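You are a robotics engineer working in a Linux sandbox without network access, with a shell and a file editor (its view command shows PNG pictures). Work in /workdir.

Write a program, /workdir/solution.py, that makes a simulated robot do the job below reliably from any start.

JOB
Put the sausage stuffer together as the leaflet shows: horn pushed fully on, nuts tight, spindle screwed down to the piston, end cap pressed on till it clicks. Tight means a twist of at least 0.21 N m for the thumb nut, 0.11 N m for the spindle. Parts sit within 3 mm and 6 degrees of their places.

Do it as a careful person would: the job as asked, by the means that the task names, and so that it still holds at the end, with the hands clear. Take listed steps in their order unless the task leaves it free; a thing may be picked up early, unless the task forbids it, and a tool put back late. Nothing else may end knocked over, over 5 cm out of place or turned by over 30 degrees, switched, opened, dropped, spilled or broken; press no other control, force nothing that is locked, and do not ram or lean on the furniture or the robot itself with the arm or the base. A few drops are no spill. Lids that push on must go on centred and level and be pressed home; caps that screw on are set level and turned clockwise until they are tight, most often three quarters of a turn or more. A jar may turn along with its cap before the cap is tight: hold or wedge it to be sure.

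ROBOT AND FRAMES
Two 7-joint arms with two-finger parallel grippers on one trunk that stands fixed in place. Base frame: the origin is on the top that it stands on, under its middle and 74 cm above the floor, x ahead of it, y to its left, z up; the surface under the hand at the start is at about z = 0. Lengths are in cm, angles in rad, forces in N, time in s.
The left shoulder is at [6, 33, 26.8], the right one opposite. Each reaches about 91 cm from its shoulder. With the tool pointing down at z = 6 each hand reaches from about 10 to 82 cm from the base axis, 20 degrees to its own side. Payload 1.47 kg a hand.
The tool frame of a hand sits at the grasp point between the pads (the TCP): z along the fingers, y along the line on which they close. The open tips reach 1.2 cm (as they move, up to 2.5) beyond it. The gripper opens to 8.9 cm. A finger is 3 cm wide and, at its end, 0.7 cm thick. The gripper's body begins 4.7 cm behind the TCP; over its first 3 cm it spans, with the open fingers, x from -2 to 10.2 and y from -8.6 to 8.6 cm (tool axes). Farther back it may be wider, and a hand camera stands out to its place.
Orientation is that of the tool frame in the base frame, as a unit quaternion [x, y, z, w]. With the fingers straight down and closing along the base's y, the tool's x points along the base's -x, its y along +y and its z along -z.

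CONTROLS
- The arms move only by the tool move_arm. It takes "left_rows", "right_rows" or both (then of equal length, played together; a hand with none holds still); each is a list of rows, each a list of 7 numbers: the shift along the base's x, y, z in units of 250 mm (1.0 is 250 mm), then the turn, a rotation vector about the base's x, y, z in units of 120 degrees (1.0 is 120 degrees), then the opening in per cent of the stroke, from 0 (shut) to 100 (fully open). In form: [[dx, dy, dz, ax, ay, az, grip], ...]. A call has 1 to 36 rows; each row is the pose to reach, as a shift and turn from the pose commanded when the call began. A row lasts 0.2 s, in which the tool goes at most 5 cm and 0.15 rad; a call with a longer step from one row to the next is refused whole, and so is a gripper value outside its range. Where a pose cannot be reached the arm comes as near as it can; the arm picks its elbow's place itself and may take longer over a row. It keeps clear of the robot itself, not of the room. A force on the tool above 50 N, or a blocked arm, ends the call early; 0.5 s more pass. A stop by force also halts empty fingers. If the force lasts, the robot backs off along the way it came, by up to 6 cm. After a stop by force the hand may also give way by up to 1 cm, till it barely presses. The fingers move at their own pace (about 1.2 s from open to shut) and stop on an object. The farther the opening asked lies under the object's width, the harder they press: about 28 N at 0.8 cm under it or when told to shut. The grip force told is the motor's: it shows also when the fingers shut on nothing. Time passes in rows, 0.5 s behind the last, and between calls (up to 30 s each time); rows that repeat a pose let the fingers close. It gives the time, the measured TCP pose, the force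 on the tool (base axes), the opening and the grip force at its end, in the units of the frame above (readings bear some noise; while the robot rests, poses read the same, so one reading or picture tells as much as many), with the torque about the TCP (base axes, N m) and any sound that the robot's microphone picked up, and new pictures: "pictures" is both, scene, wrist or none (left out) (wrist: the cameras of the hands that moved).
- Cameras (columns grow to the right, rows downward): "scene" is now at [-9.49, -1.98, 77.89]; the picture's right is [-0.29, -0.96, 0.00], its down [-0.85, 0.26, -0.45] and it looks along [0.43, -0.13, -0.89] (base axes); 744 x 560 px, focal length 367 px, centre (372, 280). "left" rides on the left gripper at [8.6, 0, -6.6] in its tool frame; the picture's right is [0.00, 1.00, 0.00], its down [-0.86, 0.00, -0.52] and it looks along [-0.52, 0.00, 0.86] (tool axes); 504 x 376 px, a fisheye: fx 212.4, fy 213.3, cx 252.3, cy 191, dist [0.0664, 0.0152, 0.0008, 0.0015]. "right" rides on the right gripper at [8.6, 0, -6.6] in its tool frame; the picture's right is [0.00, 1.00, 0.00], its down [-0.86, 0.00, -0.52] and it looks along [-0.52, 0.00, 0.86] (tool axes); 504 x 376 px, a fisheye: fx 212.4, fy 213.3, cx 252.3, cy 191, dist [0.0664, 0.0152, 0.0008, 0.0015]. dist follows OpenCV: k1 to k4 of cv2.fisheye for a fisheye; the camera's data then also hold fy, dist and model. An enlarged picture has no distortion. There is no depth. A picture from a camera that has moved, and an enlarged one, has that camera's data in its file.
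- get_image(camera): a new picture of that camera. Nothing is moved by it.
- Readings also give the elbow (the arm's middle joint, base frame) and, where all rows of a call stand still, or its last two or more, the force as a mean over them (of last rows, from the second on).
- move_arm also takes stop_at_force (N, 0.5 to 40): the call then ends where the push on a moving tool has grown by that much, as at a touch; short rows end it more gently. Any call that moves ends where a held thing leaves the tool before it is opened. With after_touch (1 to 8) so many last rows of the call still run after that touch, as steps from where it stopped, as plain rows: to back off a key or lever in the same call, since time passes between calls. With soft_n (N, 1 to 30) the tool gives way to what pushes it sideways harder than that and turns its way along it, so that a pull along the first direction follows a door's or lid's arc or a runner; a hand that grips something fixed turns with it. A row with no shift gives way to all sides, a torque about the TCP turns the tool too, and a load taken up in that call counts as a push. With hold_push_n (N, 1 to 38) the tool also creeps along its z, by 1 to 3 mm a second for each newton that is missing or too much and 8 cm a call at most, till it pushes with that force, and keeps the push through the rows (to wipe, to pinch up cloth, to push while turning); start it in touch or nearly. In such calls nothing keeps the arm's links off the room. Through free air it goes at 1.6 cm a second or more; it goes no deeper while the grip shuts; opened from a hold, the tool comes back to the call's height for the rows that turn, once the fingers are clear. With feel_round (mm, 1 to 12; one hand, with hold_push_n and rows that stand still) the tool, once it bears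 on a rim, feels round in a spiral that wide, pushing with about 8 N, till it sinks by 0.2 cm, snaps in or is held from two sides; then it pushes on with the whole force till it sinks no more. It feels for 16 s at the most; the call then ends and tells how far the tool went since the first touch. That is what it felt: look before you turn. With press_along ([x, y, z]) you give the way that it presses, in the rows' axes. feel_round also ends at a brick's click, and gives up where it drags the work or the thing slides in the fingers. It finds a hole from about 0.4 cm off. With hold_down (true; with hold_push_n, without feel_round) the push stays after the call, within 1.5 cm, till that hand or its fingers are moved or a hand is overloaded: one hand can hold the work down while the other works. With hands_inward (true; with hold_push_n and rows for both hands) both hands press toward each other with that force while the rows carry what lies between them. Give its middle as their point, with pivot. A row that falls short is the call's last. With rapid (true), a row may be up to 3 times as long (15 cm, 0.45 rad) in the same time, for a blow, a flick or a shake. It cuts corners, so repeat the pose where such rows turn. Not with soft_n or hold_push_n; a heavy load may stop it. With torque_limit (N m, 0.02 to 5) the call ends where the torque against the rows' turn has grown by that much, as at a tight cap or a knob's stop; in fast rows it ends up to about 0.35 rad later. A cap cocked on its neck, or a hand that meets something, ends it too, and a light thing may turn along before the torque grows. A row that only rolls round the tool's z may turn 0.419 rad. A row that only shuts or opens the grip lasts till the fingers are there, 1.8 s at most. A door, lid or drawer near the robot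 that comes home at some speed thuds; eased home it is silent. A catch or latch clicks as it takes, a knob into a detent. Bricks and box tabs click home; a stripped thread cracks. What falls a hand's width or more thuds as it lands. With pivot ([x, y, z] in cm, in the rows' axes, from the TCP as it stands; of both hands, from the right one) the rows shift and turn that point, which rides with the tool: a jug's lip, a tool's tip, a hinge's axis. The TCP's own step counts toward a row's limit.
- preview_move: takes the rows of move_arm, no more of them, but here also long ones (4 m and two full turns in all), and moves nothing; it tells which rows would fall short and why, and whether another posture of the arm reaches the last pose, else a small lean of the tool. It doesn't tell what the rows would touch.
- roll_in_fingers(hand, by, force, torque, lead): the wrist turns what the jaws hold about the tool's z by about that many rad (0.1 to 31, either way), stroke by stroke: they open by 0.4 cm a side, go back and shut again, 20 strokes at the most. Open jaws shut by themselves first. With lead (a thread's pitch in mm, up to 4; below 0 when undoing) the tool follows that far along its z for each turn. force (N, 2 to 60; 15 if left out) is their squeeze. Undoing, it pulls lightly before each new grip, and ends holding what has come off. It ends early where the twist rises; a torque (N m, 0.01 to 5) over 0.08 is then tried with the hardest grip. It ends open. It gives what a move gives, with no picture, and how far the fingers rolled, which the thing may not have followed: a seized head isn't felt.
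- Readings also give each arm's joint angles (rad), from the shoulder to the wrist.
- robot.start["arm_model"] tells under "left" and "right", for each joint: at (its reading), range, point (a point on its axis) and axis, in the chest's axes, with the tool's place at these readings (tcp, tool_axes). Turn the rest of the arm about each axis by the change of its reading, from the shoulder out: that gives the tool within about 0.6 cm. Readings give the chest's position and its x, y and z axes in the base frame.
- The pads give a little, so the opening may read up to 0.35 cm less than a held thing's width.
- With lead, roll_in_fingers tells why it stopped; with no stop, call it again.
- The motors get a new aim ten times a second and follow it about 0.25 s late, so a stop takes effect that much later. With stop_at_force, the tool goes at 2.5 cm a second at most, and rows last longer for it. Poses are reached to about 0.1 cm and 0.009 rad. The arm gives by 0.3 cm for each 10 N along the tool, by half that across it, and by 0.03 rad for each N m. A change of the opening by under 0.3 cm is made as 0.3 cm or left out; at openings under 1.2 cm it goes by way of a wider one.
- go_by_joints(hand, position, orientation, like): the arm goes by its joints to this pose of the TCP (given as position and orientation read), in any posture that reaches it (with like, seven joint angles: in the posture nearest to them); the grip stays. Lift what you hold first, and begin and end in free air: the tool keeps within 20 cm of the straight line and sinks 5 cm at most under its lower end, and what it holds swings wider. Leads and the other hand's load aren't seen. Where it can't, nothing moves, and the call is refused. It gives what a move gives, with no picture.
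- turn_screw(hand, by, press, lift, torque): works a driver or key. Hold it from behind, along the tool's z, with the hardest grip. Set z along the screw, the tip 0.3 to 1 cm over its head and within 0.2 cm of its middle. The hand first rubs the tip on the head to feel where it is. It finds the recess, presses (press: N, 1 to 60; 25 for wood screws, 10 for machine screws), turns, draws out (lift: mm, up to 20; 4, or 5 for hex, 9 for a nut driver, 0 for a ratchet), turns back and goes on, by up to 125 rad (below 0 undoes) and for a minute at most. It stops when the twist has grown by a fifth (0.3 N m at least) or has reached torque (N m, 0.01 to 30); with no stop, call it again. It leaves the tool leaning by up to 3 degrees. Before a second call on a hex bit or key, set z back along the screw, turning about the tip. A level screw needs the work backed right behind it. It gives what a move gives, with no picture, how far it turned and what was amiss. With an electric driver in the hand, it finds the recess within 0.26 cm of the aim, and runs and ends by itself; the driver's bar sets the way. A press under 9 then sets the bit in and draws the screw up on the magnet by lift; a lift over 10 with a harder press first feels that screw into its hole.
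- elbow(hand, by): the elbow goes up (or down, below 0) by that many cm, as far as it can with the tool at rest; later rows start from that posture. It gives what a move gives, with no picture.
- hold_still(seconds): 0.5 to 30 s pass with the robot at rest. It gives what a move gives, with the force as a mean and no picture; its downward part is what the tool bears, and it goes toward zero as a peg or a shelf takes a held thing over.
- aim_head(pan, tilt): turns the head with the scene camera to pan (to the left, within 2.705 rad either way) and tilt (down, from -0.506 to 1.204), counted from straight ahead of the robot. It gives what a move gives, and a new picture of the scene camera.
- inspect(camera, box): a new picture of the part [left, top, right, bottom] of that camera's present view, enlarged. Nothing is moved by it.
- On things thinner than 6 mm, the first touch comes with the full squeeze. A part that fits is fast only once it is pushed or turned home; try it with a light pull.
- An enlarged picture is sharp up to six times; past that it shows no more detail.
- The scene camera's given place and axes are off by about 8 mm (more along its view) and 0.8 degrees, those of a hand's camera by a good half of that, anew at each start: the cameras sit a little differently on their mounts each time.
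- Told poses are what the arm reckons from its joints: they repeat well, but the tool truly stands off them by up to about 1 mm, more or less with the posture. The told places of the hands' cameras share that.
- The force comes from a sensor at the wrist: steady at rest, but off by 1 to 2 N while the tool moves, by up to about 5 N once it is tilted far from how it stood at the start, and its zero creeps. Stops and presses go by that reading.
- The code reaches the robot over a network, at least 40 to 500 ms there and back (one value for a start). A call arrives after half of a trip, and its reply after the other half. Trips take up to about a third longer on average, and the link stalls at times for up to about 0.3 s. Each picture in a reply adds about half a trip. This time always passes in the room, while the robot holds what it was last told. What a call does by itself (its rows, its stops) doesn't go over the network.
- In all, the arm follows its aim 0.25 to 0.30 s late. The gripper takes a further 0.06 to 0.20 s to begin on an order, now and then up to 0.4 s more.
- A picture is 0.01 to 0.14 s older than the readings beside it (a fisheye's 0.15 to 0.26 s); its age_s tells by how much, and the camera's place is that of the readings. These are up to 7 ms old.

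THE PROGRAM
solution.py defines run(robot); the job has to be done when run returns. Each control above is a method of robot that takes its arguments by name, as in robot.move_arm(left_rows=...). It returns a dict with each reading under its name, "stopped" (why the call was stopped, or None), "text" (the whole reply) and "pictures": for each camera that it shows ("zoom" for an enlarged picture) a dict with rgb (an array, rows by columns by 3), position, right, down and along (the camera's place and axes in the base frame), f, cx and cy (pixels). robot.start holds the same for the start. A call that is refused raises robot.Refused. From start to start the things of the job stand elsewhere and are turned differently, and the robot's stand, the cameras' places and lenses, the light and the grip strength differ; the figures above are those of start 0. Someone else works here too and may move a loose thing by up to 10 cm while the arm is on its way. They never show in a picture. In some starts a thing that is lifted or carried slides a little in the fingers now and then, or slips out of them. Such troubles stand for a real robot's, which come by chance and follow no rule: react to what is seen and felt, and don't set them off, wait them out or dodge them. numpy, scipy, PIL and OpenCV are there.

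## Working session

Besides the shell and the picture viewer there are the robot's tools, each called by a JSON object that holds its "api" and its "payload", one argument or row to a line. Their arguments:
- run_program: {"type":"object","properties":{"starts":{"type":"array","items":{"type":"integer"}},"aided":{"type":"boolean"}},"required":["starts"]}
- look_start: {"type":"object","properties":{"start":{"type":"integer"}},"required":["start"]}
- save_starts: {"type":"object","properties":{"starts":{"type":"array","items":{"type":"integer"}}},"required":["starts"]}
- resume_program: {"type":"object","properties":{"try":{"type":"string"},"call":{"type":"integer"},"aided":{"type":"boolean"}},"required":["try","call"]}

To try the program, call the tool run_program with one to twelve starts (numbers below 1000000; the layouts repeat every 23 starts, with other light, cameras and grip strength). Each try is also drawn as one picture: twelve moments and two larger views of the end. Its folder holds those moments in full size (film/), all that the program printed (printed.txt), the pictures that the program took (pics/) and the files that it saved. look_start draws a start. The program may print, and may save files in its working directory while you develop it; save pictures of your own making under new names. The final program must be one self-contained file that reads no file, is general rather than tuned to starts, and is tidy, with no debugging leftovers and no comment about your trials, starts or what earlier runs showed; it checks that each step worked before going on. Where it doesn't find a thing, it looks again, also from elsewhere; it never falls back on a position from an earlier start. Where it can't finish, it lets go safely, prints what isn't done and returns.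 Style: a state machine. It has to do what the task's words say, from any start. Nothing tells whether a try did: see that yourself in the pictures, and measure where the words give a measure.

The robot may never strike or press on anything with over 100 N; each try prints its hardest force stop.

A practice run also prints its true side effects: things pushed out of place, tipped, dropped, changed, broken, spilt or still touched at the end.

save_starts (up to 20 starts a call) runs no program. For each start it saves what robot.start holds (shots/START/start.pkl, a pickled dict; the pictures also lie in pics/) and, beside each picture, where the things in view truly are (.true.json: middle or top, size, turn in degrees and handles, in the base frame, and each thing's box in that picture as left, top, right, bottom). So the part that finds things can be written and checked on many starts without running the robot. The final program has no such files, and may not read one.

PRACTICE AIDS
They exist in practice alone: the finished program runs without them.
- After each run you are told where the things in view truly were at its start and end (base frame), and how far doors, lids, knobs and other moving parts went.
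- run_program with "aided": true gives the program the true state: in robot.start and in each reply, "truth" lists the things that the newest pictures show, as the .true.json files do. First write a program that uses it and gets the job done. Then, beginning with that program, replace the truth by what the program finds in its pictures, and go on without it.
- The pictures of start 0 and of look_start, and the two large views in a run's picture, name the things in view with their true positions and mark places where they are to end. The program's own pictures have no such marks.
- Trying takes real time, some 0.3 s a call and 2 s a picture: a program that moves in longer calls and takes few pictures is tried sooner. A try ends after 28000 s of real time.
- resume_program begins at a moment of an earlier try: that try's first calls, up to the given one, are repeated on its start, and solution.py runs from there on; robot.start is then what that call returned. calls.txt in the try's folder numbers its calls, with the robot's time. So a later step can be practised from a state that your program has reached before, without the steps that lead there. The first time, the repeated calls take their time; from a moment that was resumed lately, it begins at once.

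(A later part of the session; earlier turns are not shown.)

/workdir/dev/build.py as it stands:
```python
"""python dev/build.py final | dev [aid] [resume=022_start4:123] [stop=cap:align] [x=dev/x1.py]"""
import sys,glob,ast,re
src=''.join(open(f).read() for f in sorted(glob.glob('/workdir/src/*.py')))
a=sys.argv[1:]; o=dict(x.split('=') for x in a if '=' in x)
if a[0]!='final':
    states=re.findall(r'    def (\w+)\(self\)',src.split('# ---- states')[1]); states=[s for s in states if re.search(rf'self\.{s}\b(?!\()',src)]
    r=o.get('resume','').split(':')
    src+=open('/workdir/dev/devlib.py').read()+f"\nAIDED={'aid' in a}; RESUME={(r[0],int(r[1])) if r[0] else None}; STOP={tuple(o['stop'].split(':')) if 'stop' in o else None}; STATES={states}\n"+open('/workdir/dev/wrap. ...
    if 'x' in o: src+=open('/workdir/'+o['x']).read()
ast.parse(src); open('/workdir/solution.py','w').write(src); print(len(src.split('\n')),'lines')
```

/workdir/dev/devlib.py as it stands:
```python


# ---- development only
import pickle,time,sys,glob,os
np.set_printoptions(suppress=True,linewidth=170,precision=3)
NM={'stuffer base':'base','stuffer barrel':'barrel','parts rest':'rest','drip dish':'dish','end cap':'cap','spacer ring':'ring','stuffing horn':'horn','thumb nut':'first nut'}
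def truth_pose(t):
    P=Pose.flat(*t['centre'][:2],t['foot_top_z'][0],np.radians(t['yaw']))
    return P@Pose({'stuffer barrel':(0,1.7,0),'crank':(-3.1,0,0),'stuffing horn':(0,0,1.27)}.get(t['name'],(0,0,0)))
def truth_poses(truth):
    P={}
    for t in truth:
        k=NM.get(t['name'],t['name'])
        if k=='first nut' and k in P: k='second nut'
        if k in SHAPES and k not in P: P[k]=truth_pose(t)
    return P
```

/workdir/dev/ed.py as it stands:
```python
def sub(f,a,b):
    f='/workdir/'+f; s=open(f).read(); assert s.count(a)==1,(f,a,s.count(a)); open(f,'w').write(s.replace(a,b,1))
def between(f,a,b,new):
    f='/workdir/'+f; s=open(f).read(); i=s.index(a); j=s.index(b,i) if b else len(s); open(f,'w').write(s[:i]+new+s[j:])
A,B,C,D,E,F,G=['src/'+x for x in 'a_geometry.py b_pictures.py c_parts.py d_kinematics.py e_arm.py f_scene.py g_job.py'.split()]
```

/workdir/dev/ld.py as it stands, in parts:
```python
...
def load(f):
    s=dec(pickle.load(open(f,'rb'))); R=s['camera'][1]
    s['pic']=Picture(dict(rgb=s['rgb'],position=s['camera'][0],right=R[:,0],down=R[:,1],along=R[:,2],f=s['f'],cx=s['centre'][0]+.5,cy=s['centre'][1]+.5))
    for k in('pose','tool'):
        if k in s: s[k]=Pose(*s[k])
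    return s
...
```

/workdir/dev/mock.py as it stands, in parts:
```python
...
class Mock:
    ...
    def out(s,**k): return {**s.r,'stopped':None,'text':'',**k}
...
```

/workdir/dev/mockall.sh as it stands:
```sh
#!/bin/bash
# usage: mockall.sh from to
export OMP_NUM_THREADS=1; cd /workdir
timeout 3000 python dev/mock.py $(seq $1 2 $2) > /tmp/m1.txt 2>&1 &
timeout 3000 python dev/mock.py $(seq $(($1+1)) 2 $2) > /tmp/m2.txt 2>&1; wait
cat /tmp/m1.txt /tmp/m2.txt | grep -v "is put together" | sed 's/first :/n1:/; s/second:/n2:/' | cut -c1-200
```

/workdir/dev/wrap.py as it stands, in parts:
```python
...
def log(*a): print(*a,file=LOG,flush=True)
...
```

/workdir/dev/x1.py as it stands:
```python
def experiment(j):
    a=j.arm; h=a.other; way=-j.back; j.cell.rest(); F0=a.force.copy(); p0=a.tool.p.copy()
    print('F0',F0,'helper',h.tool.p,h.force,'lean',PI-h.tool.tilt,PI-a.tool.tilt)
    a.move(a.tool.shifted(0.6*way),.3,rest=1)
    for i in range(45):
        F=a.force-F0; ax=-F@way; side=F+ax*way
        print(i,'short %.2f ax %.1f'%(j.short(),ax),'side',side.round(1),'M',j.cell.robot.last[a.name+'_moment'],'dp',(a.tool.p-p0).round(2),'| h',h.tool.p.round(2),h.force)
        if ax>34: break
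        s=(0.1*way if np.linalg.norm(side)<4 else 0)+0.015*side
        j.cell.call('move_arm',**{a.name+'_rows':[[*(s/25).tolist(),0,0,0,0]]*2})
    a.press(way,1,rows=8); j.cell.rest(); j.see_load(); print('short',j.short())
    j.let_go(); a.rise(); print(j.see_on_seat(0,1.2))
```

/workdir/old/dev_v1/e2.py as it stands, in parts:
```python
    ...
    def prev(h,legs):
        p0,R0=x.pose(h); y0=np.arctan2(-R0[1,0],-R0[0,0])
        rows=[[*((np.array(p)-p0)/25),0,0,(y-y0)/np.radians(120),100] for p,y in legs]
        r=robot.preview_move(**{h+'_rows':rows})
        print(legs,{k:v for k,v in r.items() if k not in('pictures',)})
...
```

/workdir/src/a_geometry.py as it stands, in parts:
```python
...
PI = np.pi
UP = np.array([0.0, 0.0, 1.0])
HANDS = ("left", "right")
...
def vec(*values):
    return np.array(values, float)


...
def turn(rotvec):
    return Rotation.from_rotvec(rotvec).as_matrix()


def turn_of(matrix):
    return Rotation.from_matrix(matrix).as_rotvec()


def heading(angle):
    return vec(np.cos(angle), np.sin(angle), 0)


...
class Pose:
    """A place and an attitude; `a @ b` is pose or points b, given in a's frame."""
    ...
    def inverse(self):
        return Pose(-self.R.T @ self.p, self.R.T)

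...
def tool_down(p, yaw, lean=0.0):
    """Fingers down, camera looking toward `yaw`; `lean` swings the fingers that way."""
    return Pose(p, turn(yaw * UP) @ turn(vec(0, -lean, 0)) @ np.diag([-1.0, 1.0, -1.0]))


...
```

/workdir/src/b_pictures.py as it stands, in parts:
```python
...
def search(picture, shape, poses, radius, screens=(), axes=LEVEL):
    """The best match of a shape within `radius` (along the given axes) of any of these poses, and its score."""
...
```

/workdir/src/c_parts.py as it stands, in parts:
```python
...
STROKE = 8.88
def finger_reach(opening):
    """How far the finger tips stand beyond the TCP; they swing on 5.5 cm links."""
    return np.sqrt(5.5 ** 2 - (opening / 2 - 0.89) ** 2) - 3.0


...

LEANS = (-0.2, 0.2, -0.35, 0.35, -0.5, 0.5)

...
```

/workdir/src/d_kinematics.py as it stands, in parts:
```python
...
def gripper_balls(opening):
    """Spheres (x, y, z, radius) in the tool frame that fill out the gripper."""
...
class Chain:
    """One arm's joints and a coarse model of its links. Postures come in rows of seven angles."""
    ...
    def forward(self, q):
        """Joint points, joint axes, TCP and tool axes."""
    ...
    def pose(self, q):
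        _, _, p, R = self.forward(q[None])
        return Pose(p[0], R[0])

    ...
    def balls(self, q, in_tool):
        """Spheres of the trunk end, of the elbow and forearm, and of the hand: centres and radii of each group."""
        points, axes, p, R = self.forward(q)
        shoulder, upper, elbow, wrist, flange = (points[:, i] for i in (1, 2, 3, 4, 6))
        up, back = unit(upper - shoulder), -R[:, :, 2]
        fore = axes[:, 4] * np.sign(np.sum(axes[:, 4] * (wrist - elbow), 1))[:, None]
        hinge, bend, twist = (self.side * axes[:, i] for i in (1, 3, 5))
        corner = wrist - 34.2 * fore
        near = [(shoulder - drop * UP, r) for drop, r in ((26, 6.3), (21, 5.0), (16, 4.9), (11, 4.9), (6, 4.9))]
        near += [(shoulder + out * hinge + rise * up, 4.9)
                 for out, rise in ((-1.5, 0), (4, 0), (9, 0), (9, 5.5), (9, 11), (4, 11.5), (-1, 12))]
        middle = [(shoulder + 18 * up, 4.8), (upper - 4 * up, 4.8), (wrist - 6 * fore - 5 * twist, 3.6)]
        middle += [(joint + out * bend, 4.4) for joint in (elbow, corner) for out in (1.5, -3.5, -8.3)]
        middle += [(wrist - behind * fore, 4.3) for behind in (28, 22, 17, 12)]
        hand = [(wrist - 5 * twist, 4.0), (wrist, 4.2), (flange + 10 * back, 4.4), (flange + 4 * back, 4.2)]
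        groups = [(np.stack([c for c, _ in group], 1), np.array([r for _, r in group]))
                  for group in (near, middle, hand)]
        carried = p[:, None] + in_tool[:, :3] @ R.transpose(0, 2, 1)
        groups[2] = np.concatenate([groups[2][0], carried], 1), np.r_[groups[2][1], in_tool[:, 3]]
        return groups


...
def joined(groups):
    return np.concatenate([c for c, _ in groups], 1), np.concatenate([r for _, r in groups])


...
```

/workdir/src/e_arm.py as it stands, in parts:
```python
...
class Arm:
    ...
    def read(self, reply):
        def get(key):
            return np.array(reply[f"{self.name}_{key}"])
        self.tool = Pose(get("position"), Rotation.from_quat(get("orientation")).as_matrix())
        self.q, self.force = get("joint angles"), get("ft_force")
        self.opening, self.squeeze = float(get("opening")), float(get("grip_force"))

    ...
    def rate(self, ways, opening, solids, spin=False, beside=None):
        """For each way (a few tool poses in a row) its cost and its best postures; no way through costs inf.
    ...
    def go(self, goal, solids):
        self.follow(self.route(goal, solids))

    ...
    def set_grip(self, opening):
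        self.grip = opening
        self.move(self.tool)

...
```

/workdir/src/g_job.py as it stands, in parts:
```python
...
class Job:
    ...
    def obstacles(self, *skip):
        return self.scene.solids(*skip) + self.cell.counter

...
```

View /workdir/pics/s.png

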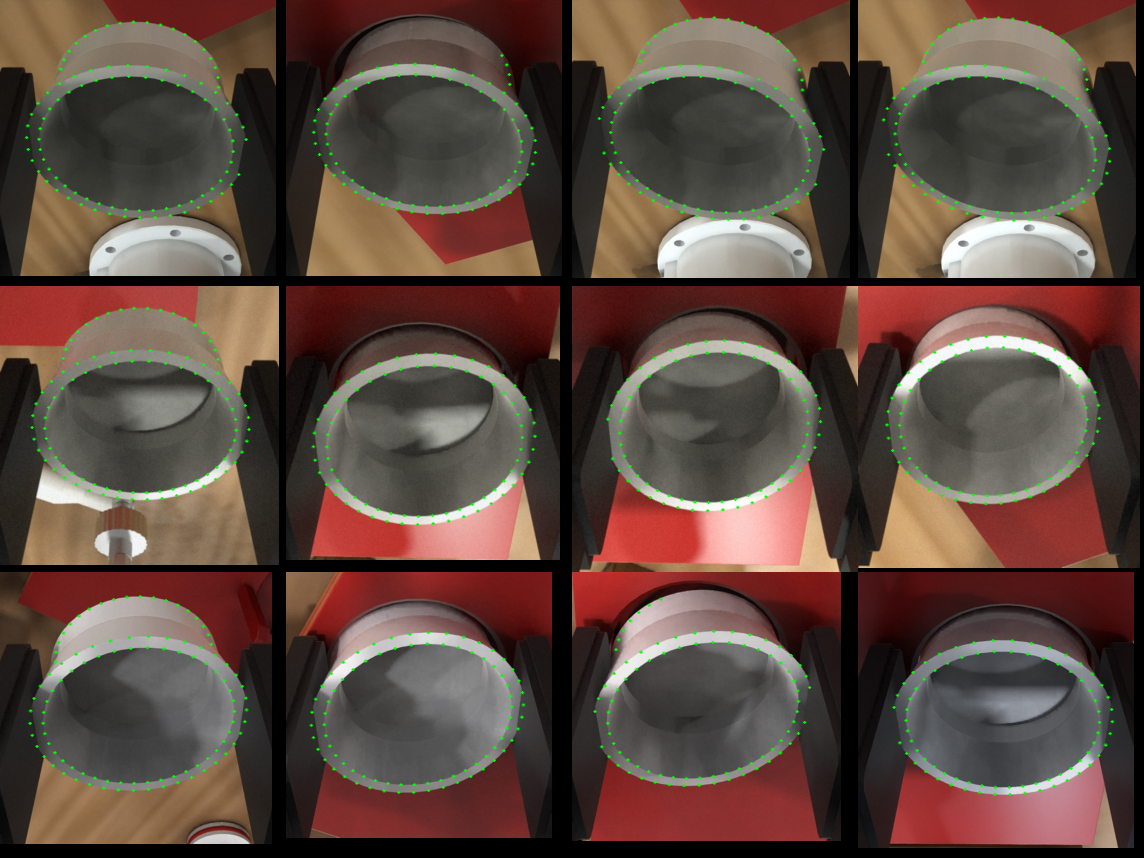

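```bash
cd /workdir; dev/mockall.sh 0 22
```

```text
== 0
   0 dish:r barrel:r horn:r/0.49(c4) piston:r/0.50 piston:l crossb:r n1:l n2:l spindl:l ring:l crank:r cap:r legs 82 cpu 14
== 2
cap: neither hand can take it
cap: neither hand can take it
cap: neither hand can take it
cap: neither hand can take it
cap: neither hand can take it
cap: neither hand can take it
   LIMIT left [  0.53   6.93   0.05 -13.25   0.1    9.47   1.98]
   LIMIT left [  0.61   6.62  -0.31 -12.1    0.15   8.64   1.94]
Not done: cap
   2 dish:r barrel:r horn:l/0.40(c4) horn:l/0.09 piston:l/0.50 piston:l crossb:l n1:l n2:r spindl:r ring:l crank:l/0.35 crank:l legs 99 cpu 15
== 4
   4 dish:r barrel:r horn:l/0.49(c4) piston:l crossb:r n1:l n2:l spindl:l ring:l crank:l cap:r/0.50(c8) cap:r legs 74 cpu 16
== 6
   6 dish:r barrel:r horn:r/0.49(c4) piston:r crossb:l n1:r n2:r spindl:r ring:l(c3) crank:r cap:l legs 82 cpu 12
== 8
   8 dish:l [put c5] barrel:l horn:l/0.49(c4) horn:l/0.09 [put c5] piston:l crossb:l n1:l n2:l spindl:r ring:l crank:l cap:l legs 86 cpu 15
== 10
   10 dish:l barrel:l horn:l/0.60(c5) horn:l/0.09 [put c7] piston:l crossb:l n1:l n2:r spindl:r ring:l crank:l cap:l legs 83 cpu 14
== 12
   12 dish:r/0.35 dish:r barrel:r horn:r/0.49(c4) piston:l/0.35 piston:l crossb:r n1:r n2:r spindl:r ring:r crank:r cap:r legs 73 cpu 12
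== 14
   14 dish:r barrel:r/0.35 barrel:r horn:r/0.49(c4) piston:r crossb:l n1:r n2:r spindl:r ring:r crank:l cap:l legs 80 cpu 12
== 16
   16 dish:l barrel:l horn:r/0.40 horn:r/0.09 [put c9] piston:r(c9) crossb:r n1:r n2:l spindl:l ring:l crank:l cap:r legs 83 cpu 15
== 18
cap: neither hand can take it
cap: neither hand can take it
cap: neither hand can take it
cap: neither hand can take it
cap: neither hand can take it
cap: neither hand can take it
Not done: cap
   18 dish:r barrel:r horn:r/0.50(c5) horn:l/0.29 piston:l crossb:r n1:r n2:r spindl:r ring:r crank:r legs 79 cpu 16
== 20
   20 dish:r/0.50(c4) dish:l barrel:l horn:r/0.40(c5) piston:r crossb:r n1:r(c6) n2:r/0.50(c6) second:l spindl:l ring:l crank:l(c4) crank:l cap:l legs 89 cpu 13
== 22
first nut: neither hand can take it
first nut: neither hand can take it
first nut: neither hand can take it
first nut: neither hand can take it
first nut: neither hand can take it
first nut: neither hand can take it
Not done: first nut, second nut, spindle, ring, crank, cap
   22 dish:l barrel:l horn:l/0.40(c4) horn:r/0.09 piston:r crossb:l legs 56 cpu 10
== 1
   1 dish:r barrel:r horn:r/0.49(c4) piston:l/0.35 piston:l crossb:r n1:r/0.50(c4) first :r n2:r spindl:r ring:r/0.50(c8) ring:r crank:r cap:r legs 75 cpu 16
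== 3
   3 dish:r dish:l barrel:r horn:r/0.49(c4) piston:r/0.35 piston:r crossb:r/0.35 crossb:r n1:r n2:r spindl:r ring:r(c6) crank:r cap:r legs 90 cpu 14
== 5
   5 dish:r barrel:l horn:l/0.40(c4) piston:l/0.20 piston:l crossb:l n1:l/0.50(c8) first :l n2:l/0.50 second:l spindl:r ring:l crank:l cap:l/0.35 cap:r legs 108 cpu 19
== 7
   7 dish:r/0.20 dish:r barrel:l horn:l/0.40(c3) piston:l crossb:l n1:l n2:l spindl:l ring:l crank:l cap:r legs 77 cpu 14
== 9
   9 dish:r barrel:r horn:r/0.49(c4) piston:r crossb:l n1:l(c4) n2:r spindl:r ring:r crank:r cap:r legs 67 cpu 11
== 11
   11 dish:r barrel:l horn:r/0.49(c3) piston:r crossb:r n1:r(c8) n2:r spindl:r ring:r crank:r cap:r legs 72 cpu 12
== 13
   13 dish:r/0.20 dish:r barrel:r/0.50 barrel:r horn:l/0.49(c4) piston:r crossb:l n1:r(c5) n2:r spindl:r ring:r crank:r cap:r legs 85 cpu 12
== 15
dish: neither hand can take it
dish: neither hand can take it
dish: neither hand can take it
dish: neither hand can take it
dish: neither hand can take it
dish: neither hand can take it
Not done: dish, barrel, horn, piston, crossbar, first nut, second nut, spindle, ring, crank, cap
   15  legs 17 cpu 2
== 17
   17 dish:r barrel:l(c6) horn:r/0.49(c4) piston:r/0.50 piston:l crossb:l n1:l n2:l spindl:l ring:l crank:l/0.20(c4) crank:l cap:r legs 88 cpu 13
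== 19
   19 dish:r barrel:r horn:l/0.49(c4) [put c4] piston:l crossb:l n1:l n2:l spindl:l ring:l crank:r/0.20(c5) crank:r cap:l legs 86 cpu 14
== 21
   21 dish:r barrel:r horn:r/0.49(c4) piston:l crossb:r(c7) n1:r n2:l spindl:l ring:l crank:l cap:l legs 74 cpu 12
```

```bash
cd /workdir && cat > dev/t14.py <<'EOF'
exec(open('/workdir/dev/ld.py').read()); import re
d=sys.argv[1]; st=pickle.load(open(d+'/start.pkl','rb')); D=pickle.load(open(d+'/prev.pkl','rb'))
CH={h:Chain(st['arm_model'][h],np.array(st['chest position']),1 if h=='right' else -1) for h in HANDS}; ch=CH['left']
other=joined(CH['right'].balls(D['qr'][None],gripper_balls(STROKE))); P=Pose(*D['tool']); out=[]
for k,(rows,x) in enumerate(D['out']):
    if isinstance(x,str) or (k%3==1 and len(sys.argv)<3): continue
    m=re.search(r'\(row (\d+): ([^;]*);',x['text']); n,why=(int(m[1]),m[2]) if m else (37,'ok')
    if n<8 or 'joint' in why: continue
    q=D['q'].copy(); qs=[]; prev=np.zeros(7)
    for r in np.array(rows[:n]):
        for s in np.linspace(0,1,9 if len(qs)<6 else 2)[1:]:
            rr=prev+(r-prev)*s; p=P.p+25*rr[:3]; R=turn(rr[3:6]*2*PI/3)@P.R
            for _ in range(4):
                pts,ax,at,has=[a[0] for a in ch.forward(q[None])]
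                q+=np.linalg.pinv(np.c_[np.cross(ax,at-pts),ax].T)@np.r_[p-at,turn_of(R@has.T)]
        qs.append(q.copy()); prev=r
    out.append((k%3,why,qs[n-2],qs[min(n-1,35)]))
pickle.dump((out,other,D['opening']),open(d+'/ana.pkl','wb'))
for kind in (0,2):
  print('kind',kind)
  R=[]
  for kk,why,qg,qb in out:
    if kk!=kind: continue
    near,mid,hand=ch.balls(qg[None],gripper_balls(D['opening'])); al=joined([mid,hand]) if kind else hand; col=other if kind else near
    G=np.linalg.norm(al[0][0][:,None]-col[0][0][None],axis=2)-al[1][:,None]-col[1]; i,j=np.unravel_index(G.argmin(),G.shape)
    loc=ch.pose(qg).inverse()@al[0][0][i]
    if why!='ok': R.append((j,tuple(np.abs(loc).round(0).astype(int).tolist()),G.min(),why[-5:]))
  for key in sorted({r[:2] for r in R}): print('  col',key[0],'hand',key[1],np.sort([r[2] for r in R if r[:2]==key]).round(1),{r[3] for r in R if r[:2]==key})
EOF
python dev/t14.py runs/031_start107; cat dev/t9.py
```

```text
kind 0
  col 0 hand (1, 5, 1) [3.3] {' body'}
  col 1 hand (1, 5, 1) [2.5] {' body'}
  col 2 hand (0, 8, 5) [0.7 1.5 2.5 2.7] {' body'}
  col 2 hand (1, 5, 1) [2.1] {' body'}
  col 2 hand (9, 1, 6) [2.3] {' body'}
  col 3 hand (0, 8, 5) [1.3 1.3 1.5 1.6 1.6 1.9 3.3] {' body'}
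  col 3 hand (1, 5, 0) [1.6 1.6] {' body'}
  col 3 hand (9, 1, 6) [1.1 1.2 1.8 1.8 1.9 2.1 2.5] {' body'}
  col 3 hand (9, 1, 8) [2.2] {' body'}
  col 4 hand (0, 8, 5) [0.3 0.4 0.7 0.7 1.  1.1 1.4 1.6 1.6 1.7 1.7 1.9 2.  2.2 2.3] {' body'}
  col 4 hand (4, 1, 9) [1.7 2.8] {' body'}
  col 4 hand (9, 1, 6) [0.6 0.9 1.1 1.5 1.8 1.9 2.1] {' body'}
  col 4 hand (9, 1, 8) [1.  2.  2.4] {' body'}
  col 5 hand (1, 8, 25) [1.4] {' body'}
  col 5 hand (1, 9, 25) [1.2] {' body'}
  col 5 hand (5, 5, 25) [1.6] {' body'}
  col 5 hand (5, 8, 25) [0.3] {' body'}
  col 5 hand (6, 5, 25) [-3.   1.3] {' body'}
  col 5 hand (7, 3, 25) [1.9] {' body'}
  col 5 hand (7, 5, 25) [0.1 1.6] {' body'}
  col 5 hand (9, 1, 6) [1.9 2. ] {' body'}
  col 5 hand (9, 1, 8) [1.2 2.7] {' body'}
  col 6 hand (3, 7, 25) [1.1] {' body'}
  col 6 hand (4, 0, 11) [2.  2.4] {' body'}
  col 6 hand (4, 1, 9) [1.6 2.1 2.2] {' body'}
  col 6 hand (4, 6, 25) [1.3] {' body'}
  col 6 hand (9, 1, 8) [1.5] {' body'}
  col 7 hand (0, 8, 7) [1.2] {' body'}
kind 2
  col 2 hand (0, 8, 5) [0.8 0.9 1.2 1.3 1.4 1.6 1.7] {' body'}
  col 2 hand (9, 1, 6) [2.2 2.3] {' body'}
  col 2 hand (9, 1, 8) [1.2] {'r arm'}
  col 3 hand (0, 8, 5) [1.  1.2 1.4 1.6 1.6 1.6] {' body', 'r arm'}
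  col 3 hand (9, 1, 6) [1.3 1.5 1.7] {' body', 'r arm'}
  col 4 hand (0, 8, 5) [0.7 1.7] {'r arm'}
  col 4 hand (9, 1, 6) [1.5 1.6] {'r arm'}
  col 4 hand (9, 1, 8) [2.  2.  2.6] {'r arm'}
  col 5 hand (0, 0, 25) [1.4] {'r arm'}
  col 6 hand (0, 0, 13) [1.6] {'r arm'}
  col 6 hand (0, 0, 19) [1.5] {'r arm'}
  col 6 hand (0, 0, 25) [0.9 1.1] {'r arm'}
  col 6 hand (0, 8, 5) [1.7] {'r arm'}
  col 6 hand (0, 8, 7) [1.2] {'r arm'}
  col 6 hand (9, 1, 8) [1.7] {'r arm'}
  col 7 hand (0, 0, 13) [0.  0.4 0.6 0.9] {'r arm'}
  col 7 hand (0, 0, 19) [-0.5  0.2  0.4  0.5  1.   1.3  1.7  1.8] {' body', 'r arm'}
  col 7 hand (0, 0, 25) [-0.6 -0.2  0.1  0.6  1. ] {' body', 'r arm'}
  col 7 hand (0, 2, 10) [0.6] {'r arm'}
  col 7 hand (0, 8, 5) [1.5] {'r arm'}
  col 7 hand (0, 8, 7) [0.5 0.5 0.5 0.5 0.6 0.6 0.8] {'r arm'}
  col 7 hand (9, 1, 6) [-1.  -0.1] {'r arm'}
  col 7 hand (9, 1, 8) [-0.9 -0.4  0.9  1.4  1.6] {' body', 'r arm'}
  col 8 hand (0, 0, 25) [-0.2] {'r arm'}
  col 24 hand (14, 0, 24) [2.] {'r arm'}
  col 58 hand (0, 0, 19) [-0.5] {'r arm'}
import sys; __name__='x'
exec(open('/workdir/dev/mock.py').read())
def parts(s,q,in_tool,things,other,margin):
    near,middle,hand=s.chain.balls(q,in_tool); c,r=joined([(near[0][:,5:],near[1][5:]),middle,hand])
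    ua,fa=(middle[0][:,:2],middle[1][:2]),(middle[0][:,-2:],middle[1][-2:])
    return np.array([gap_between(hand,joined([near,ua]))/2,gap_between(fa,near),gap_between((c,r),other)/2,(s.cell.room.distance(c)-r).min(1)/2,(things.distance(hand[0])-hand[1]).min(1)/margin,(s.chain.slack(q)-.01)/.08]).T
n=int(sys.argv[1]); name=sys.argv[2]
r=Mock(n); j=MJob(r); j.scene=MScene(j.cell); j.log=[]; r.width=lambda:j.step.width; j.scene.truth=truth_poses(layout(n)); j.scene.find(None)
j.todo=[s for s in STEPS if s.name==name]; P=j.scene.poses[name]; print(P.p,np.degrees(P.yaw))
for k,Q in j.scene.poses.items(): print(k,Q.p.round(0),end='; ')
print()
for arm in j.cell.arms.values():
  for g in j.step.grasps(False):
    t=(P@g).shifted(1.2*UP); q,f=arm.chain.postures(np.tile(t.p,(7,1)),np.tile(t.R,(7,1,1)),SWIVELS)
    s=parts(arm,q,gripper_balls(j.step.width+2),Solids(j.obstacles(name)),arm.other.column(),.8); b=np.argmax(s.min(1)-99*~f)
    print(arm.name,'lean %.2f yaw %.0f'%(PI-t.tilt,np.degrees(tool_yaw(t))),f[b],s[b].round(1),q[b].round(1),'low %.2f'%lowest(P@g,gripper_balls(j.step.width+2)))
```

```bash
cd /workdir && cat > dev/x3.py <<'EOF'

def experiment(j):
    r=j.cell.robot; out=[]; arm=j.cell.arms['left']; arm.set_grip(4.2)
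    arm.go(arm.rate([[tool_down((30,5,16),0.)]],STROKE,[])[1][0][0],j.obstacles())
    for c,azs in ((vec(6,33,0),(-.6,-1.1)),(vec(6,-33,0),(1.2,.7,.2)),(vec(0,0,0),(0,.6))):
      for a in azs:
        for lean in (0,-.35,-.5,-.7,-.9):
          for skew in (0,.4):
            R=tool_down((0,0,0),a+skew,lean).R; tip=Pose((0,0,0),R)@vec(0,0,finger_reach(4.2)); z=.3+1.5*abs(np.sin(lean))
            goal=Pose(c+heading(a)*4+UP*z-tip,R); mid=Pose(c+heading(a)*16+UP*z-tip,R); rows=[]
            for P in [Pose(arm.tool.p+(mid.p-arm.tool.p)*s,turn(min(1,2*s)*turn_of(mid.R@arm.tool.R.T))@arm.tool.R) for s in np.linspace(0,1,7)[1:]]+[Pose(mid.p+(goal.p-mid.p)*s,goal.R) for s in np.linspace(0,1,31)[1:]]:
                rows.append([*((P.p-arm.tool.p)/25),*(turn_of(P.R@arm.tool.R.T)/(2*PI/3)),arm.opening/STROKE*100])
            x=r.preview_move(left_rows=np.array(rows).tolist()); out.append((rows,{'text':x['text']}))
            import re; m=re.search(r'\(row (\d+): ([^;]*);',x['text']); n=int(m[1]) if m else 37
            log(c[:2],a,lean,skew,'tip centre r %.1f'%(16-.4*(n-7)),m[2][-22:] if m else '')
    pickle.dump(dict(out=out,q=arm.q,tool=(arm.tool.p,arm.tool.R),opening=arm.opening,qr=arm.other.q),open('prev.pkl','wb'))
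EOF
python dev/build.py dev aid resume=030_start107:43 x=dev/x3.py
```

```text
1718 lines
```

{"api": "resume_program", "payload": {
  "try": "030_start107",
  "call": 43,
  "aided": true
}}

```text
start 107: the program ran to its end; ended at 63 s after 75 calls; force stops 0; side effects: none; picture: runs/032_start107/film.png
truly, at the start (base frame, cm): stuffer base middle [32.0, -16.3, 7.9], turned -59.0 degrees; drip dish middle [6.6, -22.2, 1.1], turned 30.0 degrees; stuffer barrel middle [12.0, -10.9, 5.0], turned -173.0 degrees; stuffing horn middle [21.5, 15.2, 2.7], turned -101.0 degrees; piston middle [28.9, -33.3, 2.1], turned 20.0 degrees; crossbar middle [42.3, -38.4, 0.6], turned -103.0 degrees; spacer ring middle [34.0, 16.7, 0.4], turned 41.0 degrees; crank middle [35.7, 6.0, 2.2], turned -162.0 degrees; thumb nut middle [14.6, -20.9, 0.7], turned -173.0 degrees; thumb nut middle [31.9, -43.4, 0.7], turned 101.0 degrees; spindle middle [20.2, 8.8, 6.6], turned -101.0 degrees; end cap middle [40.5, 12.6, 0.9], turned -34.0 degrees; parts rest middle [20.9, 12.3, 1.6], turned -101.0 degrees; leaflet middle [61.0, -10.1, 13.3], turned -90.0 degrees
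truly, at the end (base frame, cm): stuffer base middle [32.0, -16.3, 7.9], turned -59.0 degrees; drip dish middle [6.6, -22.2, 1.1], turned 30.0 degrees; stuffer barrel middle [12.0, -10.9, 5.0], turned -173.0 degrees; stuffing horn middle [21.5, 15.2, 2.7], turned -101.0 degrees; piston middle [28.9, -33.3, 2.1], turned 20.0 degrees; crossbar middle [42.3, -38.4, 0.6], turned -103.0 degrees; spacer ring middle [34.0, 16.7, 0.4], turned 41.0 degrees; crank middle [35.7, 6.0, 2.2], turned -162.0 degrees; thumb nut middle [14.6, -20.9, 0.7], turned -173.0 degrees; thumb nut middle [31.9, -43.4, 0.7], turned 101.0 degrees; spindle middle [20.2, 8.8, 6.6], turned -101.0 degrees; end cap middle [40.5, 12.6, 0.9], turned -34.0 degrees; parts rest middle [20.9, 12.3, 1.6], turned -101.0 degrees; leaflet middle [61.0, -10.1, 13.3], turned -90.0 degrees
```

```bash
cd /workdir && sed 's/tip centre r//; s/ is at the shoulder)/jl/; s/meet the//' runs/032_start107/log.txt | paste - - | cut -c1-150
```

```text
[ 6. 33.] -0.6 0 0  16.4   robot's body	[ 6. 33.] -0.6 0 0.4  16.4 (1jl
[ 6. 33.] -0.6 -0.35 0  13.2   robot's body	[ 6. 33.] -0.6 -0.35 0.4  12.8   robot's body
[ 6. 33.] -0.6 -0.5 0  11.2   robot's body	[ 6. 33.] -0.6 -0.5 0.4  10.8   robot's body
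[ 6. 33.] -0.6 -0.7 0  8.4   robot's body	[ 6. 33.] -0.6 -0.7 0.4  9.2   robot's body
[ 6. 33.] -0.6 -0.9 0  8.0   robot's body	[ 6. 33.] -0.6 -0.9 0.4  9.2   robot's body
[ 6. 33.] -1.1 0 0  16.4 (1jl	[ 6. 33.] -1.1 0 0.4  16.4 (1jl
[ 6. 33.] -1.1 -0.35 0  12.8   robot's body	[ 6. 33.] -1.1 -0.35 0.4  12.4   robot's body
[ 6. 33.] -1.1 -0.5 0  10.4   robot's body	[ 6. 33.] -1.1 -0.5 0.4  10.4   robot's body
[ 6. 33.] -1.1 -0.7 0  8.0   robot's body	[ 6. 33.] -1.1 -0.7 0.4  8.8   robot's body
[ 6. 33.] -1.1 -0.9 0  7.6   robot's body	[ 6. 33.] -1.1 -0.9 0.4  8.4   robot's body
[  6. -33.] 1.2 0 0  16.4   robot's body	[  6. -33.] 1.2 0 0.4  16.4   robot's body
[  6. -33.] 1.2 -0.35 0  12.8   robot's body	[  6. -33.] 1.2 -0.35 0.4  12.8   robot's body
[  6. -33.] 1.2 -0.5 0  10.4   robot's body	[  6. -33.] 1.2 -0.5 0.4  10.8   robot's body
[  6. -33.] 1.2 -0.7 0  8.0   robot's body	[  6. -33.] 1.2 -0.7 0.4  8.0   robot's body
[  6. -33.] 1.2 -0.9 0  7.6   robot's body	[  6. -33.] 1.2 -0.9 0.4  7.6   robot's body
[  6. -33.] 0.7 0 0  16.4   robot's body	[  6. -33.] 0.7 0 0.4  16.4   robot's body
[  6. -33.] 0.7 -0.35 0  17.2 uld  other arm	[  6. -33.] 0.7 -0.35 0.4  16.8 uld  other arm
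[  6. -33.] 0.7 -0.5 0  16.8 uld  other arm	[  6. -33.] 0.7 -0.5 0.4  11.2   robot's body
[  6. -33.] 0.7 -0.7 0  16.8 uld  other arm	[  6. -33.] 0.7 -0.7 0.4  8.4   robot's body
[  6. -33.] 0.7 -0.9 0  15.6 uld  other arm	[  6. -33.] 0.7 -0.9 0.4  8.4   robot's body
[  6. -33.] 0.2 0 0  17.6 uld  other arm	[  6. -33.] 0.2 0 0.4  17.6 uld  other arm
[  6. -33.] 0.2 -0.35 0  18.0 uld  other arm	[  6. -33.] 0.2 -0.35 0.4  17.6 uld  other arm
[  6. -33.] 0.2 -0.5 0  18.0 uld  other arm	[  6. -33.] 0.2 -0.5 0.4  17.6 uld  other arm
[  6. -33.] 0.2 -0.7 0  18.0 uld  other arm	[  6. -33.] 0.2 -0.7 0.4  17.2 uld  other arm
[  6. -33.] 0.2 -0.9 0  17.6 uld  other arm	[  6. -33.] 0.2 -0.9 0.4  16.8 uld  other arm
[0. 0.] 0 0 0  12.8   robot's body	[0. 0.] 0 0 0.4  10.8   robot's body
[0. 0.] 0 -0.35 0  7.2   robot's body	[0. 0.] 0 -0.35 0.4  6.8   robot's body
[0. 0.] 0 -0.5 0  5.6   robot's body	[0. 0.] 0 -0.5 0.4  6.8   robot's body
[0. 0.] 0 -0.7 0  5.6   robot's body	[0. 0.] 0 -0.7 0.4  6.8   robot's body
[0. 0.] 0 -0.9 0  5.6   robot's body	[0. 0.] 0 -0.9 0.4  6.8   robot's body
[0. 0.] 0.6 0 0  13.2   robot's body	[0. 0.] 0.6 0 0.4  10.8   robot's body
[0. 0.] 0.6 -0.35 0  7.2   robot's body	[0. 0.] 0.6 -0.35 0.4  6.8   robot's body
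[0. 0.] 0.6 -0.5 0  5.6   robot's body	[0. 0.] 0.6 -0.5 0.4  6.4   robot's body
[0. 0.] 0.6 -0.7 0  5.6   robot's body	[0. 0.] 0.6 -0.7 0.4  6.4   robot's body
[0. 0.] 0.6 -0.9 0  5.6   robot's body	[0. 0.] 0.6 -0.9 0.4  10.4   robot's body
```

```bash
cd /workdir && cat > /tmp/e.py <<'EOF'
exec(open('/workdir/dev/ed.py').read())
sub(D,"near = [(shoulder - drop * UP, r) for drop, r in ((26, 6.3), (21, 5.0), (16, 4.9), (11, 4.9), (6, 4.9))]","near = [(shoulder - drop * UP, 5.0) for drop in (25, 20.5, 16, 11, 6)]")
sub(C,"LEANS = (-0.2, 0.2, -0.35, 0.35, -0.5, 0.5)","LEANS = (-0.2, 0.2, -0.35, 0.35, -0.5, 0.5, -0.65, 0.65)")
EOF
python /tmp/e.py; dev/mockall.sh 0 22
```

```text
== 0
   0 dish:r barrel:r horn:r/0.49(c4) piston:r/0.50 piston:l crossb:r n1:l n2:l spindl:l ring:l crank:r cap:r legs 82 cpu 15
== 2
   2 dish:r barrel:r horn:l/0.40(c4) horn:l/0.09 piston:l/0.35 piston:l crossb:l n1:l n2:r spindl:r ring:l crank:l/0.35 crank:l cap:l/0.65(c9) cap:l legs 92 cpu 16
== 4
   4 dish:r barrel:r horn:l/0.49(c4) piston:l crossb:r n1:l n2:l spindl:l ring:l crank:l cap:l/0.65 cap:l legs 72 cpu 15
== 6
   6 dish:r barrel:r horn:r/0.49(c4) piston:r crossb:l n1:r n2:r spindl:r ring:l(c3) crank:r cap:l legs 82 cpu 12
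== 8
   8 dish:l [put c5] barrel:l horn:l/0.49(c4) horn:l/0.09 [put c5] piston:l crossb:l n1:l n2:l spindl:r ring:l crank:l cap:l legs 86 cpu 16
== 10
   10 dish:l barrel:l horn:l/0.60(c5) horn:l/0.09 [put c7] piston:l crossb:l n1:l n2:r spindl:r ring:l crank:l cap:l legs 83 cpu 15
== 12
   12 dish:r/0.35 dish:r barrel:r horn:r/0.49(c4) piston:l/0.35 piston:l crossb:r n1:r n2:r spindl:r ring:r crank:r cap:r legs 73 cpu 13
== 14
   14 dish:r barrel:r/0.35 barrel:r horn:r/0.49(c4) piston:r crossb:l n1:r n2:r spindl:r ring:r crank:l cap:l legs 80 cpu 12
== 16
   16 dish:l barrel:l horn:l/0.65 horn:l/0.09 [put c9] piston:r(c9) crossb:r n1:r n2:l spindl:l ring:l crank:l cap:r legs 79 cpu 18
== 18
   18 dish:r barrel:r horn:r/0.65 horn:l/0.29 piston:l crossb:r n1:r n2:r spindl:r ring:r crank:r cap:l/0.65(c6) cap:r legs 91 cpu 15
== 20
   20 dish:r/0.50(c4) dish:l barrel:l horn:r/0.65 horn:r/0.09 piston:l crossb:l n1:l(c6) n2:r/0.65 second:l spindl:l ring:l crank:l(c4) crank:l cap:l legs 94 cpu 15
== 22
   22 dish:l barrel:l horn:l/0.40(c4) horn:r/0.09 piston:r crossb:l n1:l/0.65(c4) first :l n2:l spindl:l ring:r/0.35 ring:r crank:r(c4) crank:l cap:r legs 102 cpu 15
== 1
   1 dish:r barrel:r horn:r/0.49(c4) piston:l/0.35 piston:l crossb:r n1:r/0.50 first :r n2:r spindl:r ring:r/0.65(c6) ring:r crank:r cap:r legs 76 cpu 17
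== 3
   3 dish:r dish:l barrel:r horn:r/0.49(c4) piston:r/0.35 piston:r crossb:r/0.35 crossb:r n1:r n2:r spindl:r ring:r(c6) crank:r cap:r legs 90 cpu 15
== 5
   5 dish:r barrel:l horn:l/0.40(c4) piston:l/0.20 piston:l crossb:l n1:l/0.65 first :l n2:l/0.65 second:l spindl:r ring:l crank:l cap:l/0.35 cap:r legs 115 cpu 22
== 7
   7 dish:r/0.20 dish:r barrel:l horn:l/0.40(c3) piston:l crossb:l n1:l n2:l spindl:l ring:l crank:l cap:r legs 77 cpu 16
== 9
   9 dish:r barrel:r horn:r/0.49(c4) piston:r crossb:l n1:l(c4) n2:r spindl:r ring:r crank:r cap:r legs 67 cpu 13
== 11
   11 dish:r barrel:l horn:r/0.49(c3) piston:r crossb:r n1:r(c8) n2:r spindl:r ring:r crank:r cap:r legs 72 cpu 13
== 13
   13 dish:r/0.20 dish:r barrel:r/0.50 barrel:r horn:l/0.49(c4) piston:r crossb:l n1:r(c5) n2:r spindl:r ring:r crank:r cap:r legs 85 cpu 13
== 15
dish: neither hand can take it
dish: neither hand can take it
dish: neither hand can take it
dish: neither hand can take it
dish: neither hand can take it
dish: neither hand can take it
Not done: dish, barrel, horn, piston, crossbar, first nut, second nut, spindle, ring, crank, cap
   15  legs 17 cpu 3
== 17
   17 dish:r barrel:l(c6) horn:r/0.49(c4) piston:r/0.50 piston:l crossb:l n1:l n2:l spindl:l ring:l crank:l/0.20(c4) crank:l cap:r legs 88 cpu 14
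== 19
   19 dish:r barrel:r horn:l/0.49(c4) [put c4] piston:l crossb:l n1:l n2:l spindl:l ring:l crank:r/0.35(c4) crank:l cap:l legs 82 cpu 15
== 21
   21 dish:r barrel:r horn:r/0.49(c4) piston:l crossb:r(c7) n1:r n2:l spindl:l ring:l crank:l cap:l legs 74 cpu 11
```

```bash
cd /workdir && sed -i 's|gap_between(hand,joined(\[near,ua\]))/2|(gap_between(hand,joined([near,ua]))-1.6)/1.6|; s|gap_between((c,r),other)/2|(gap_between((c,r),other)-1.6)/1.6|' dev/t9.py && sed -i 's|^    print(arm.name|    if s[b].min()>-.2 and f[b]: print(arm.name|' dev/t9.py && OMP_NUM_THREADS=1 python dev/t9.py 15 dish
```

```text
[  6.6 -22.2   0. ] 29.999999999999996
base [ 32. -16.   0.]; dish [  7. -22.   0.]; barrel [ 12. -13.   0.]; horn [22. 15.  3.]; piston [ 29. -33.   0.]; crossbar [ 42. -38.   0.]; ring [34. 17.  0.]; crank [39.  7.  0.]; first nut [ 15. -21.   0.]; second nut [ 32. -43.   0.]; spindle [20.  9.  1.]; cap [40. 13.  0.]; leaflet [ 61. -10.   0.]; rest [21. 12.  0.]; 
left lean 0.20 yaw -90 True [14.4 15.4  0.1  3.9 -0.1  7.7] [ 0.6  0.9  1.1  2.  -1.1  0.8 -2.4] low 1.59
left lean 0.20 yaw -60 True [15.8 17.4  0.1  2.   1.7 12.7] [ 0.9  0.6  0.7  2.  -0.8  0.6 -2. ] low 1.59
left lean 0.35 yaw 30 True [15.4 16.8 -0.1  3.6  2.1 13.7] [ 0.8  0.6  0.7  2.1 -0.1  0.5 -1.2] low 1.61
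left lean 0.35 yaw -150 True [17.3 19.3 -0.1  1.8 -0.2 13.8] [1.1 0.5 0.4 2.  0.3 0.5 1.7] low 1.61
left lean 0.35 yaw -90 True [15.5 17.3  1.2  1.1 -0.1  3.9] [ 1.2  0.4  0.4  2.2 -0.6  0.2 -2.7] low 1.61
left lean 0.35 yaw -60 True [13.6 14.4  0.7  2.6  0.5 13.5] [ 0.6  0.8  1.1  2.1 -1.4  0.8 -1.6] low 1.61
left lean 0.50 yaw 30 True [14.9 16.2  0.   3.8  0.8 13.1] [ 0.8  0.6  0.7  2.1  0.3  0.4 -1.5] low 1.61
left lean 0.50 yaw 150 True [14.4 15.4 -0.2  1.1  0.5 11.6] [ 0.8  0.8  1.1  2.  -1.5  1.1  2.1] low 1.61
left lean 0.50 yaw -150 True [16.7 19.   0.   2.3  0.  13.5] [1.1 0.5 0.4 2.1 0.6 0.5 1.4] low 1.61
left lean 0.50 yaw -90 True [14.  15.1  2.1  1.6  0.1 12.1] [ 0.8  0.6  0.7  2.2 -1.5  0.2 -2. ] low 1.61
left lean 0.50 yaw -30 True [14.4 15.4 -0.2  1.1  0.5 14.4] [ 0.8  0.8  1.1  2.  -1.5  1.1 -1. ] low 1.61
left lean 0.65 yaw 30 True [16.8 19.9  0.2  1.7  0.1 11.4] [ 1.4  0.5  0.   2.1  1.1  0.7 -2.1] low 1.59
left lean 0.65 yaw 90 True [11.8 12.1  0.2  0.3  0.1 11.5] [ 0.4  0.8  1.1  2.2 -2.1  0.5  1.5] low 1.59
left lean 0.65 yaw 150 True [14.  15.  -0.  -0.   1.3 10. ] [ 0.8  0.8  1.1  2.  -1.6  1.3  2.2] low 1.59
left lean 0.65 yaw -150 True [16.7 19.7  0.2  0.1  0.1 13.9] [ 1.7  0.5 -0.4  2.   1.2  0.8  1. ] low 1.59
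left lean 0.65 yaw -90 True [12.6 15.4  2.2  0.3  0.1 11.2] [ 0.7  0.6  0.7  2.2 -2.2  0.2 -1.4] low 1.59
left lean 0.65 yaw -30 True [14.  15.  -0.  -0.   1.3 14. ] [ 0.8  0.8  1.1  2.  -1.6  1.3 -0.9] low 1.59
right lean 0.35 yaw -90 True [ 1.2  3.4 22.3  3.3 -0.1  0.4] [ 2.3 -1.1 -1.1  3.1 -0.9  1.4  0.6] low 1.61
right lean 0.35 yaw -60 True [ 0.7  3.1 23.1  3.2  0.5  0.2] [ 2.5 -1.2 -1.1  3.1 -1.   1.5  0.3] low 1.61
right lean 0.50 yaw 30 True [ 0.   3.9 24.6  5.   0.8  0.1] [ 1.  -0.6  0.   3.1  0.3  1.1 -2.8] low 1.61
right lean 0.50 yaw 150 True [-0.2  3.4 24.5  4.   0.5  0. ] [ 2.3 -0.7 -0.4  3.1 -0.5  1.1  2.9] low 1.61
right lean 0.50 yaw -150 True [ 0.   3.3 24.6  3.3  0.   0.4] [ 1.7 -0.9 -1.1  3.1 -0.6  1.2  0.9] low 1.61
right lean 0.50 yaw -90 True [ 1.7  2.3 20.   1.6  0.1  1.4] [ 1.  -0.6  0.7  3.   0.4  1.1 -0.3] low 1.61
right lean 0.50 yaw -30 True [-0.2  3.5 23.9  4.   0.5  0.3] [ 2.6 -0.7 -0.7  3.1 -0.7  1.3 -0. ] low 1.61
right lean 0.65 yaw 30 True [ 0.2  5.5 24.1  4.9  0.1  1.5] [ 1.3 -0.4 -0.4  3.   0.2  1.1 -2.8] low 1.59
right lean 0.65 yaw 90 True [ 0.2  7.  17.8  0.3  0.1  0.7] [ 2.2 -0.3 -0.7  2.9 -0.2  1.1 -3. ] low 1.59
right lean 0.65 yaw 150 True [-0.   4.5 23.9  3.7  1.3  1.2] [ 1.8 -0.4  0.4  3.1 -0.2  1.1  2.8] low 1.59
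right lean 0.65 yaw -150 True [ 0.2  5.9 24.1  4.9  0.1  1.6] [ 1.  -0.3  0.   3.   0.3  1.1  0.2] low 1.59
right lean 0.65 yaw -90 True [ 2.2  4.1 17.8  0.3  0.1  2.9] [ 0.9 -0.3  0.7  2.9  0.2  1.1 -0.2] low 1.59
right lean 0.65 yaw -30 True [-0.   5.3 22.6  2.5  1.3  1.6] [ 2.7 -0.5 -0.7  3.  -0.6  1.2 -0. ] low 1.59
```

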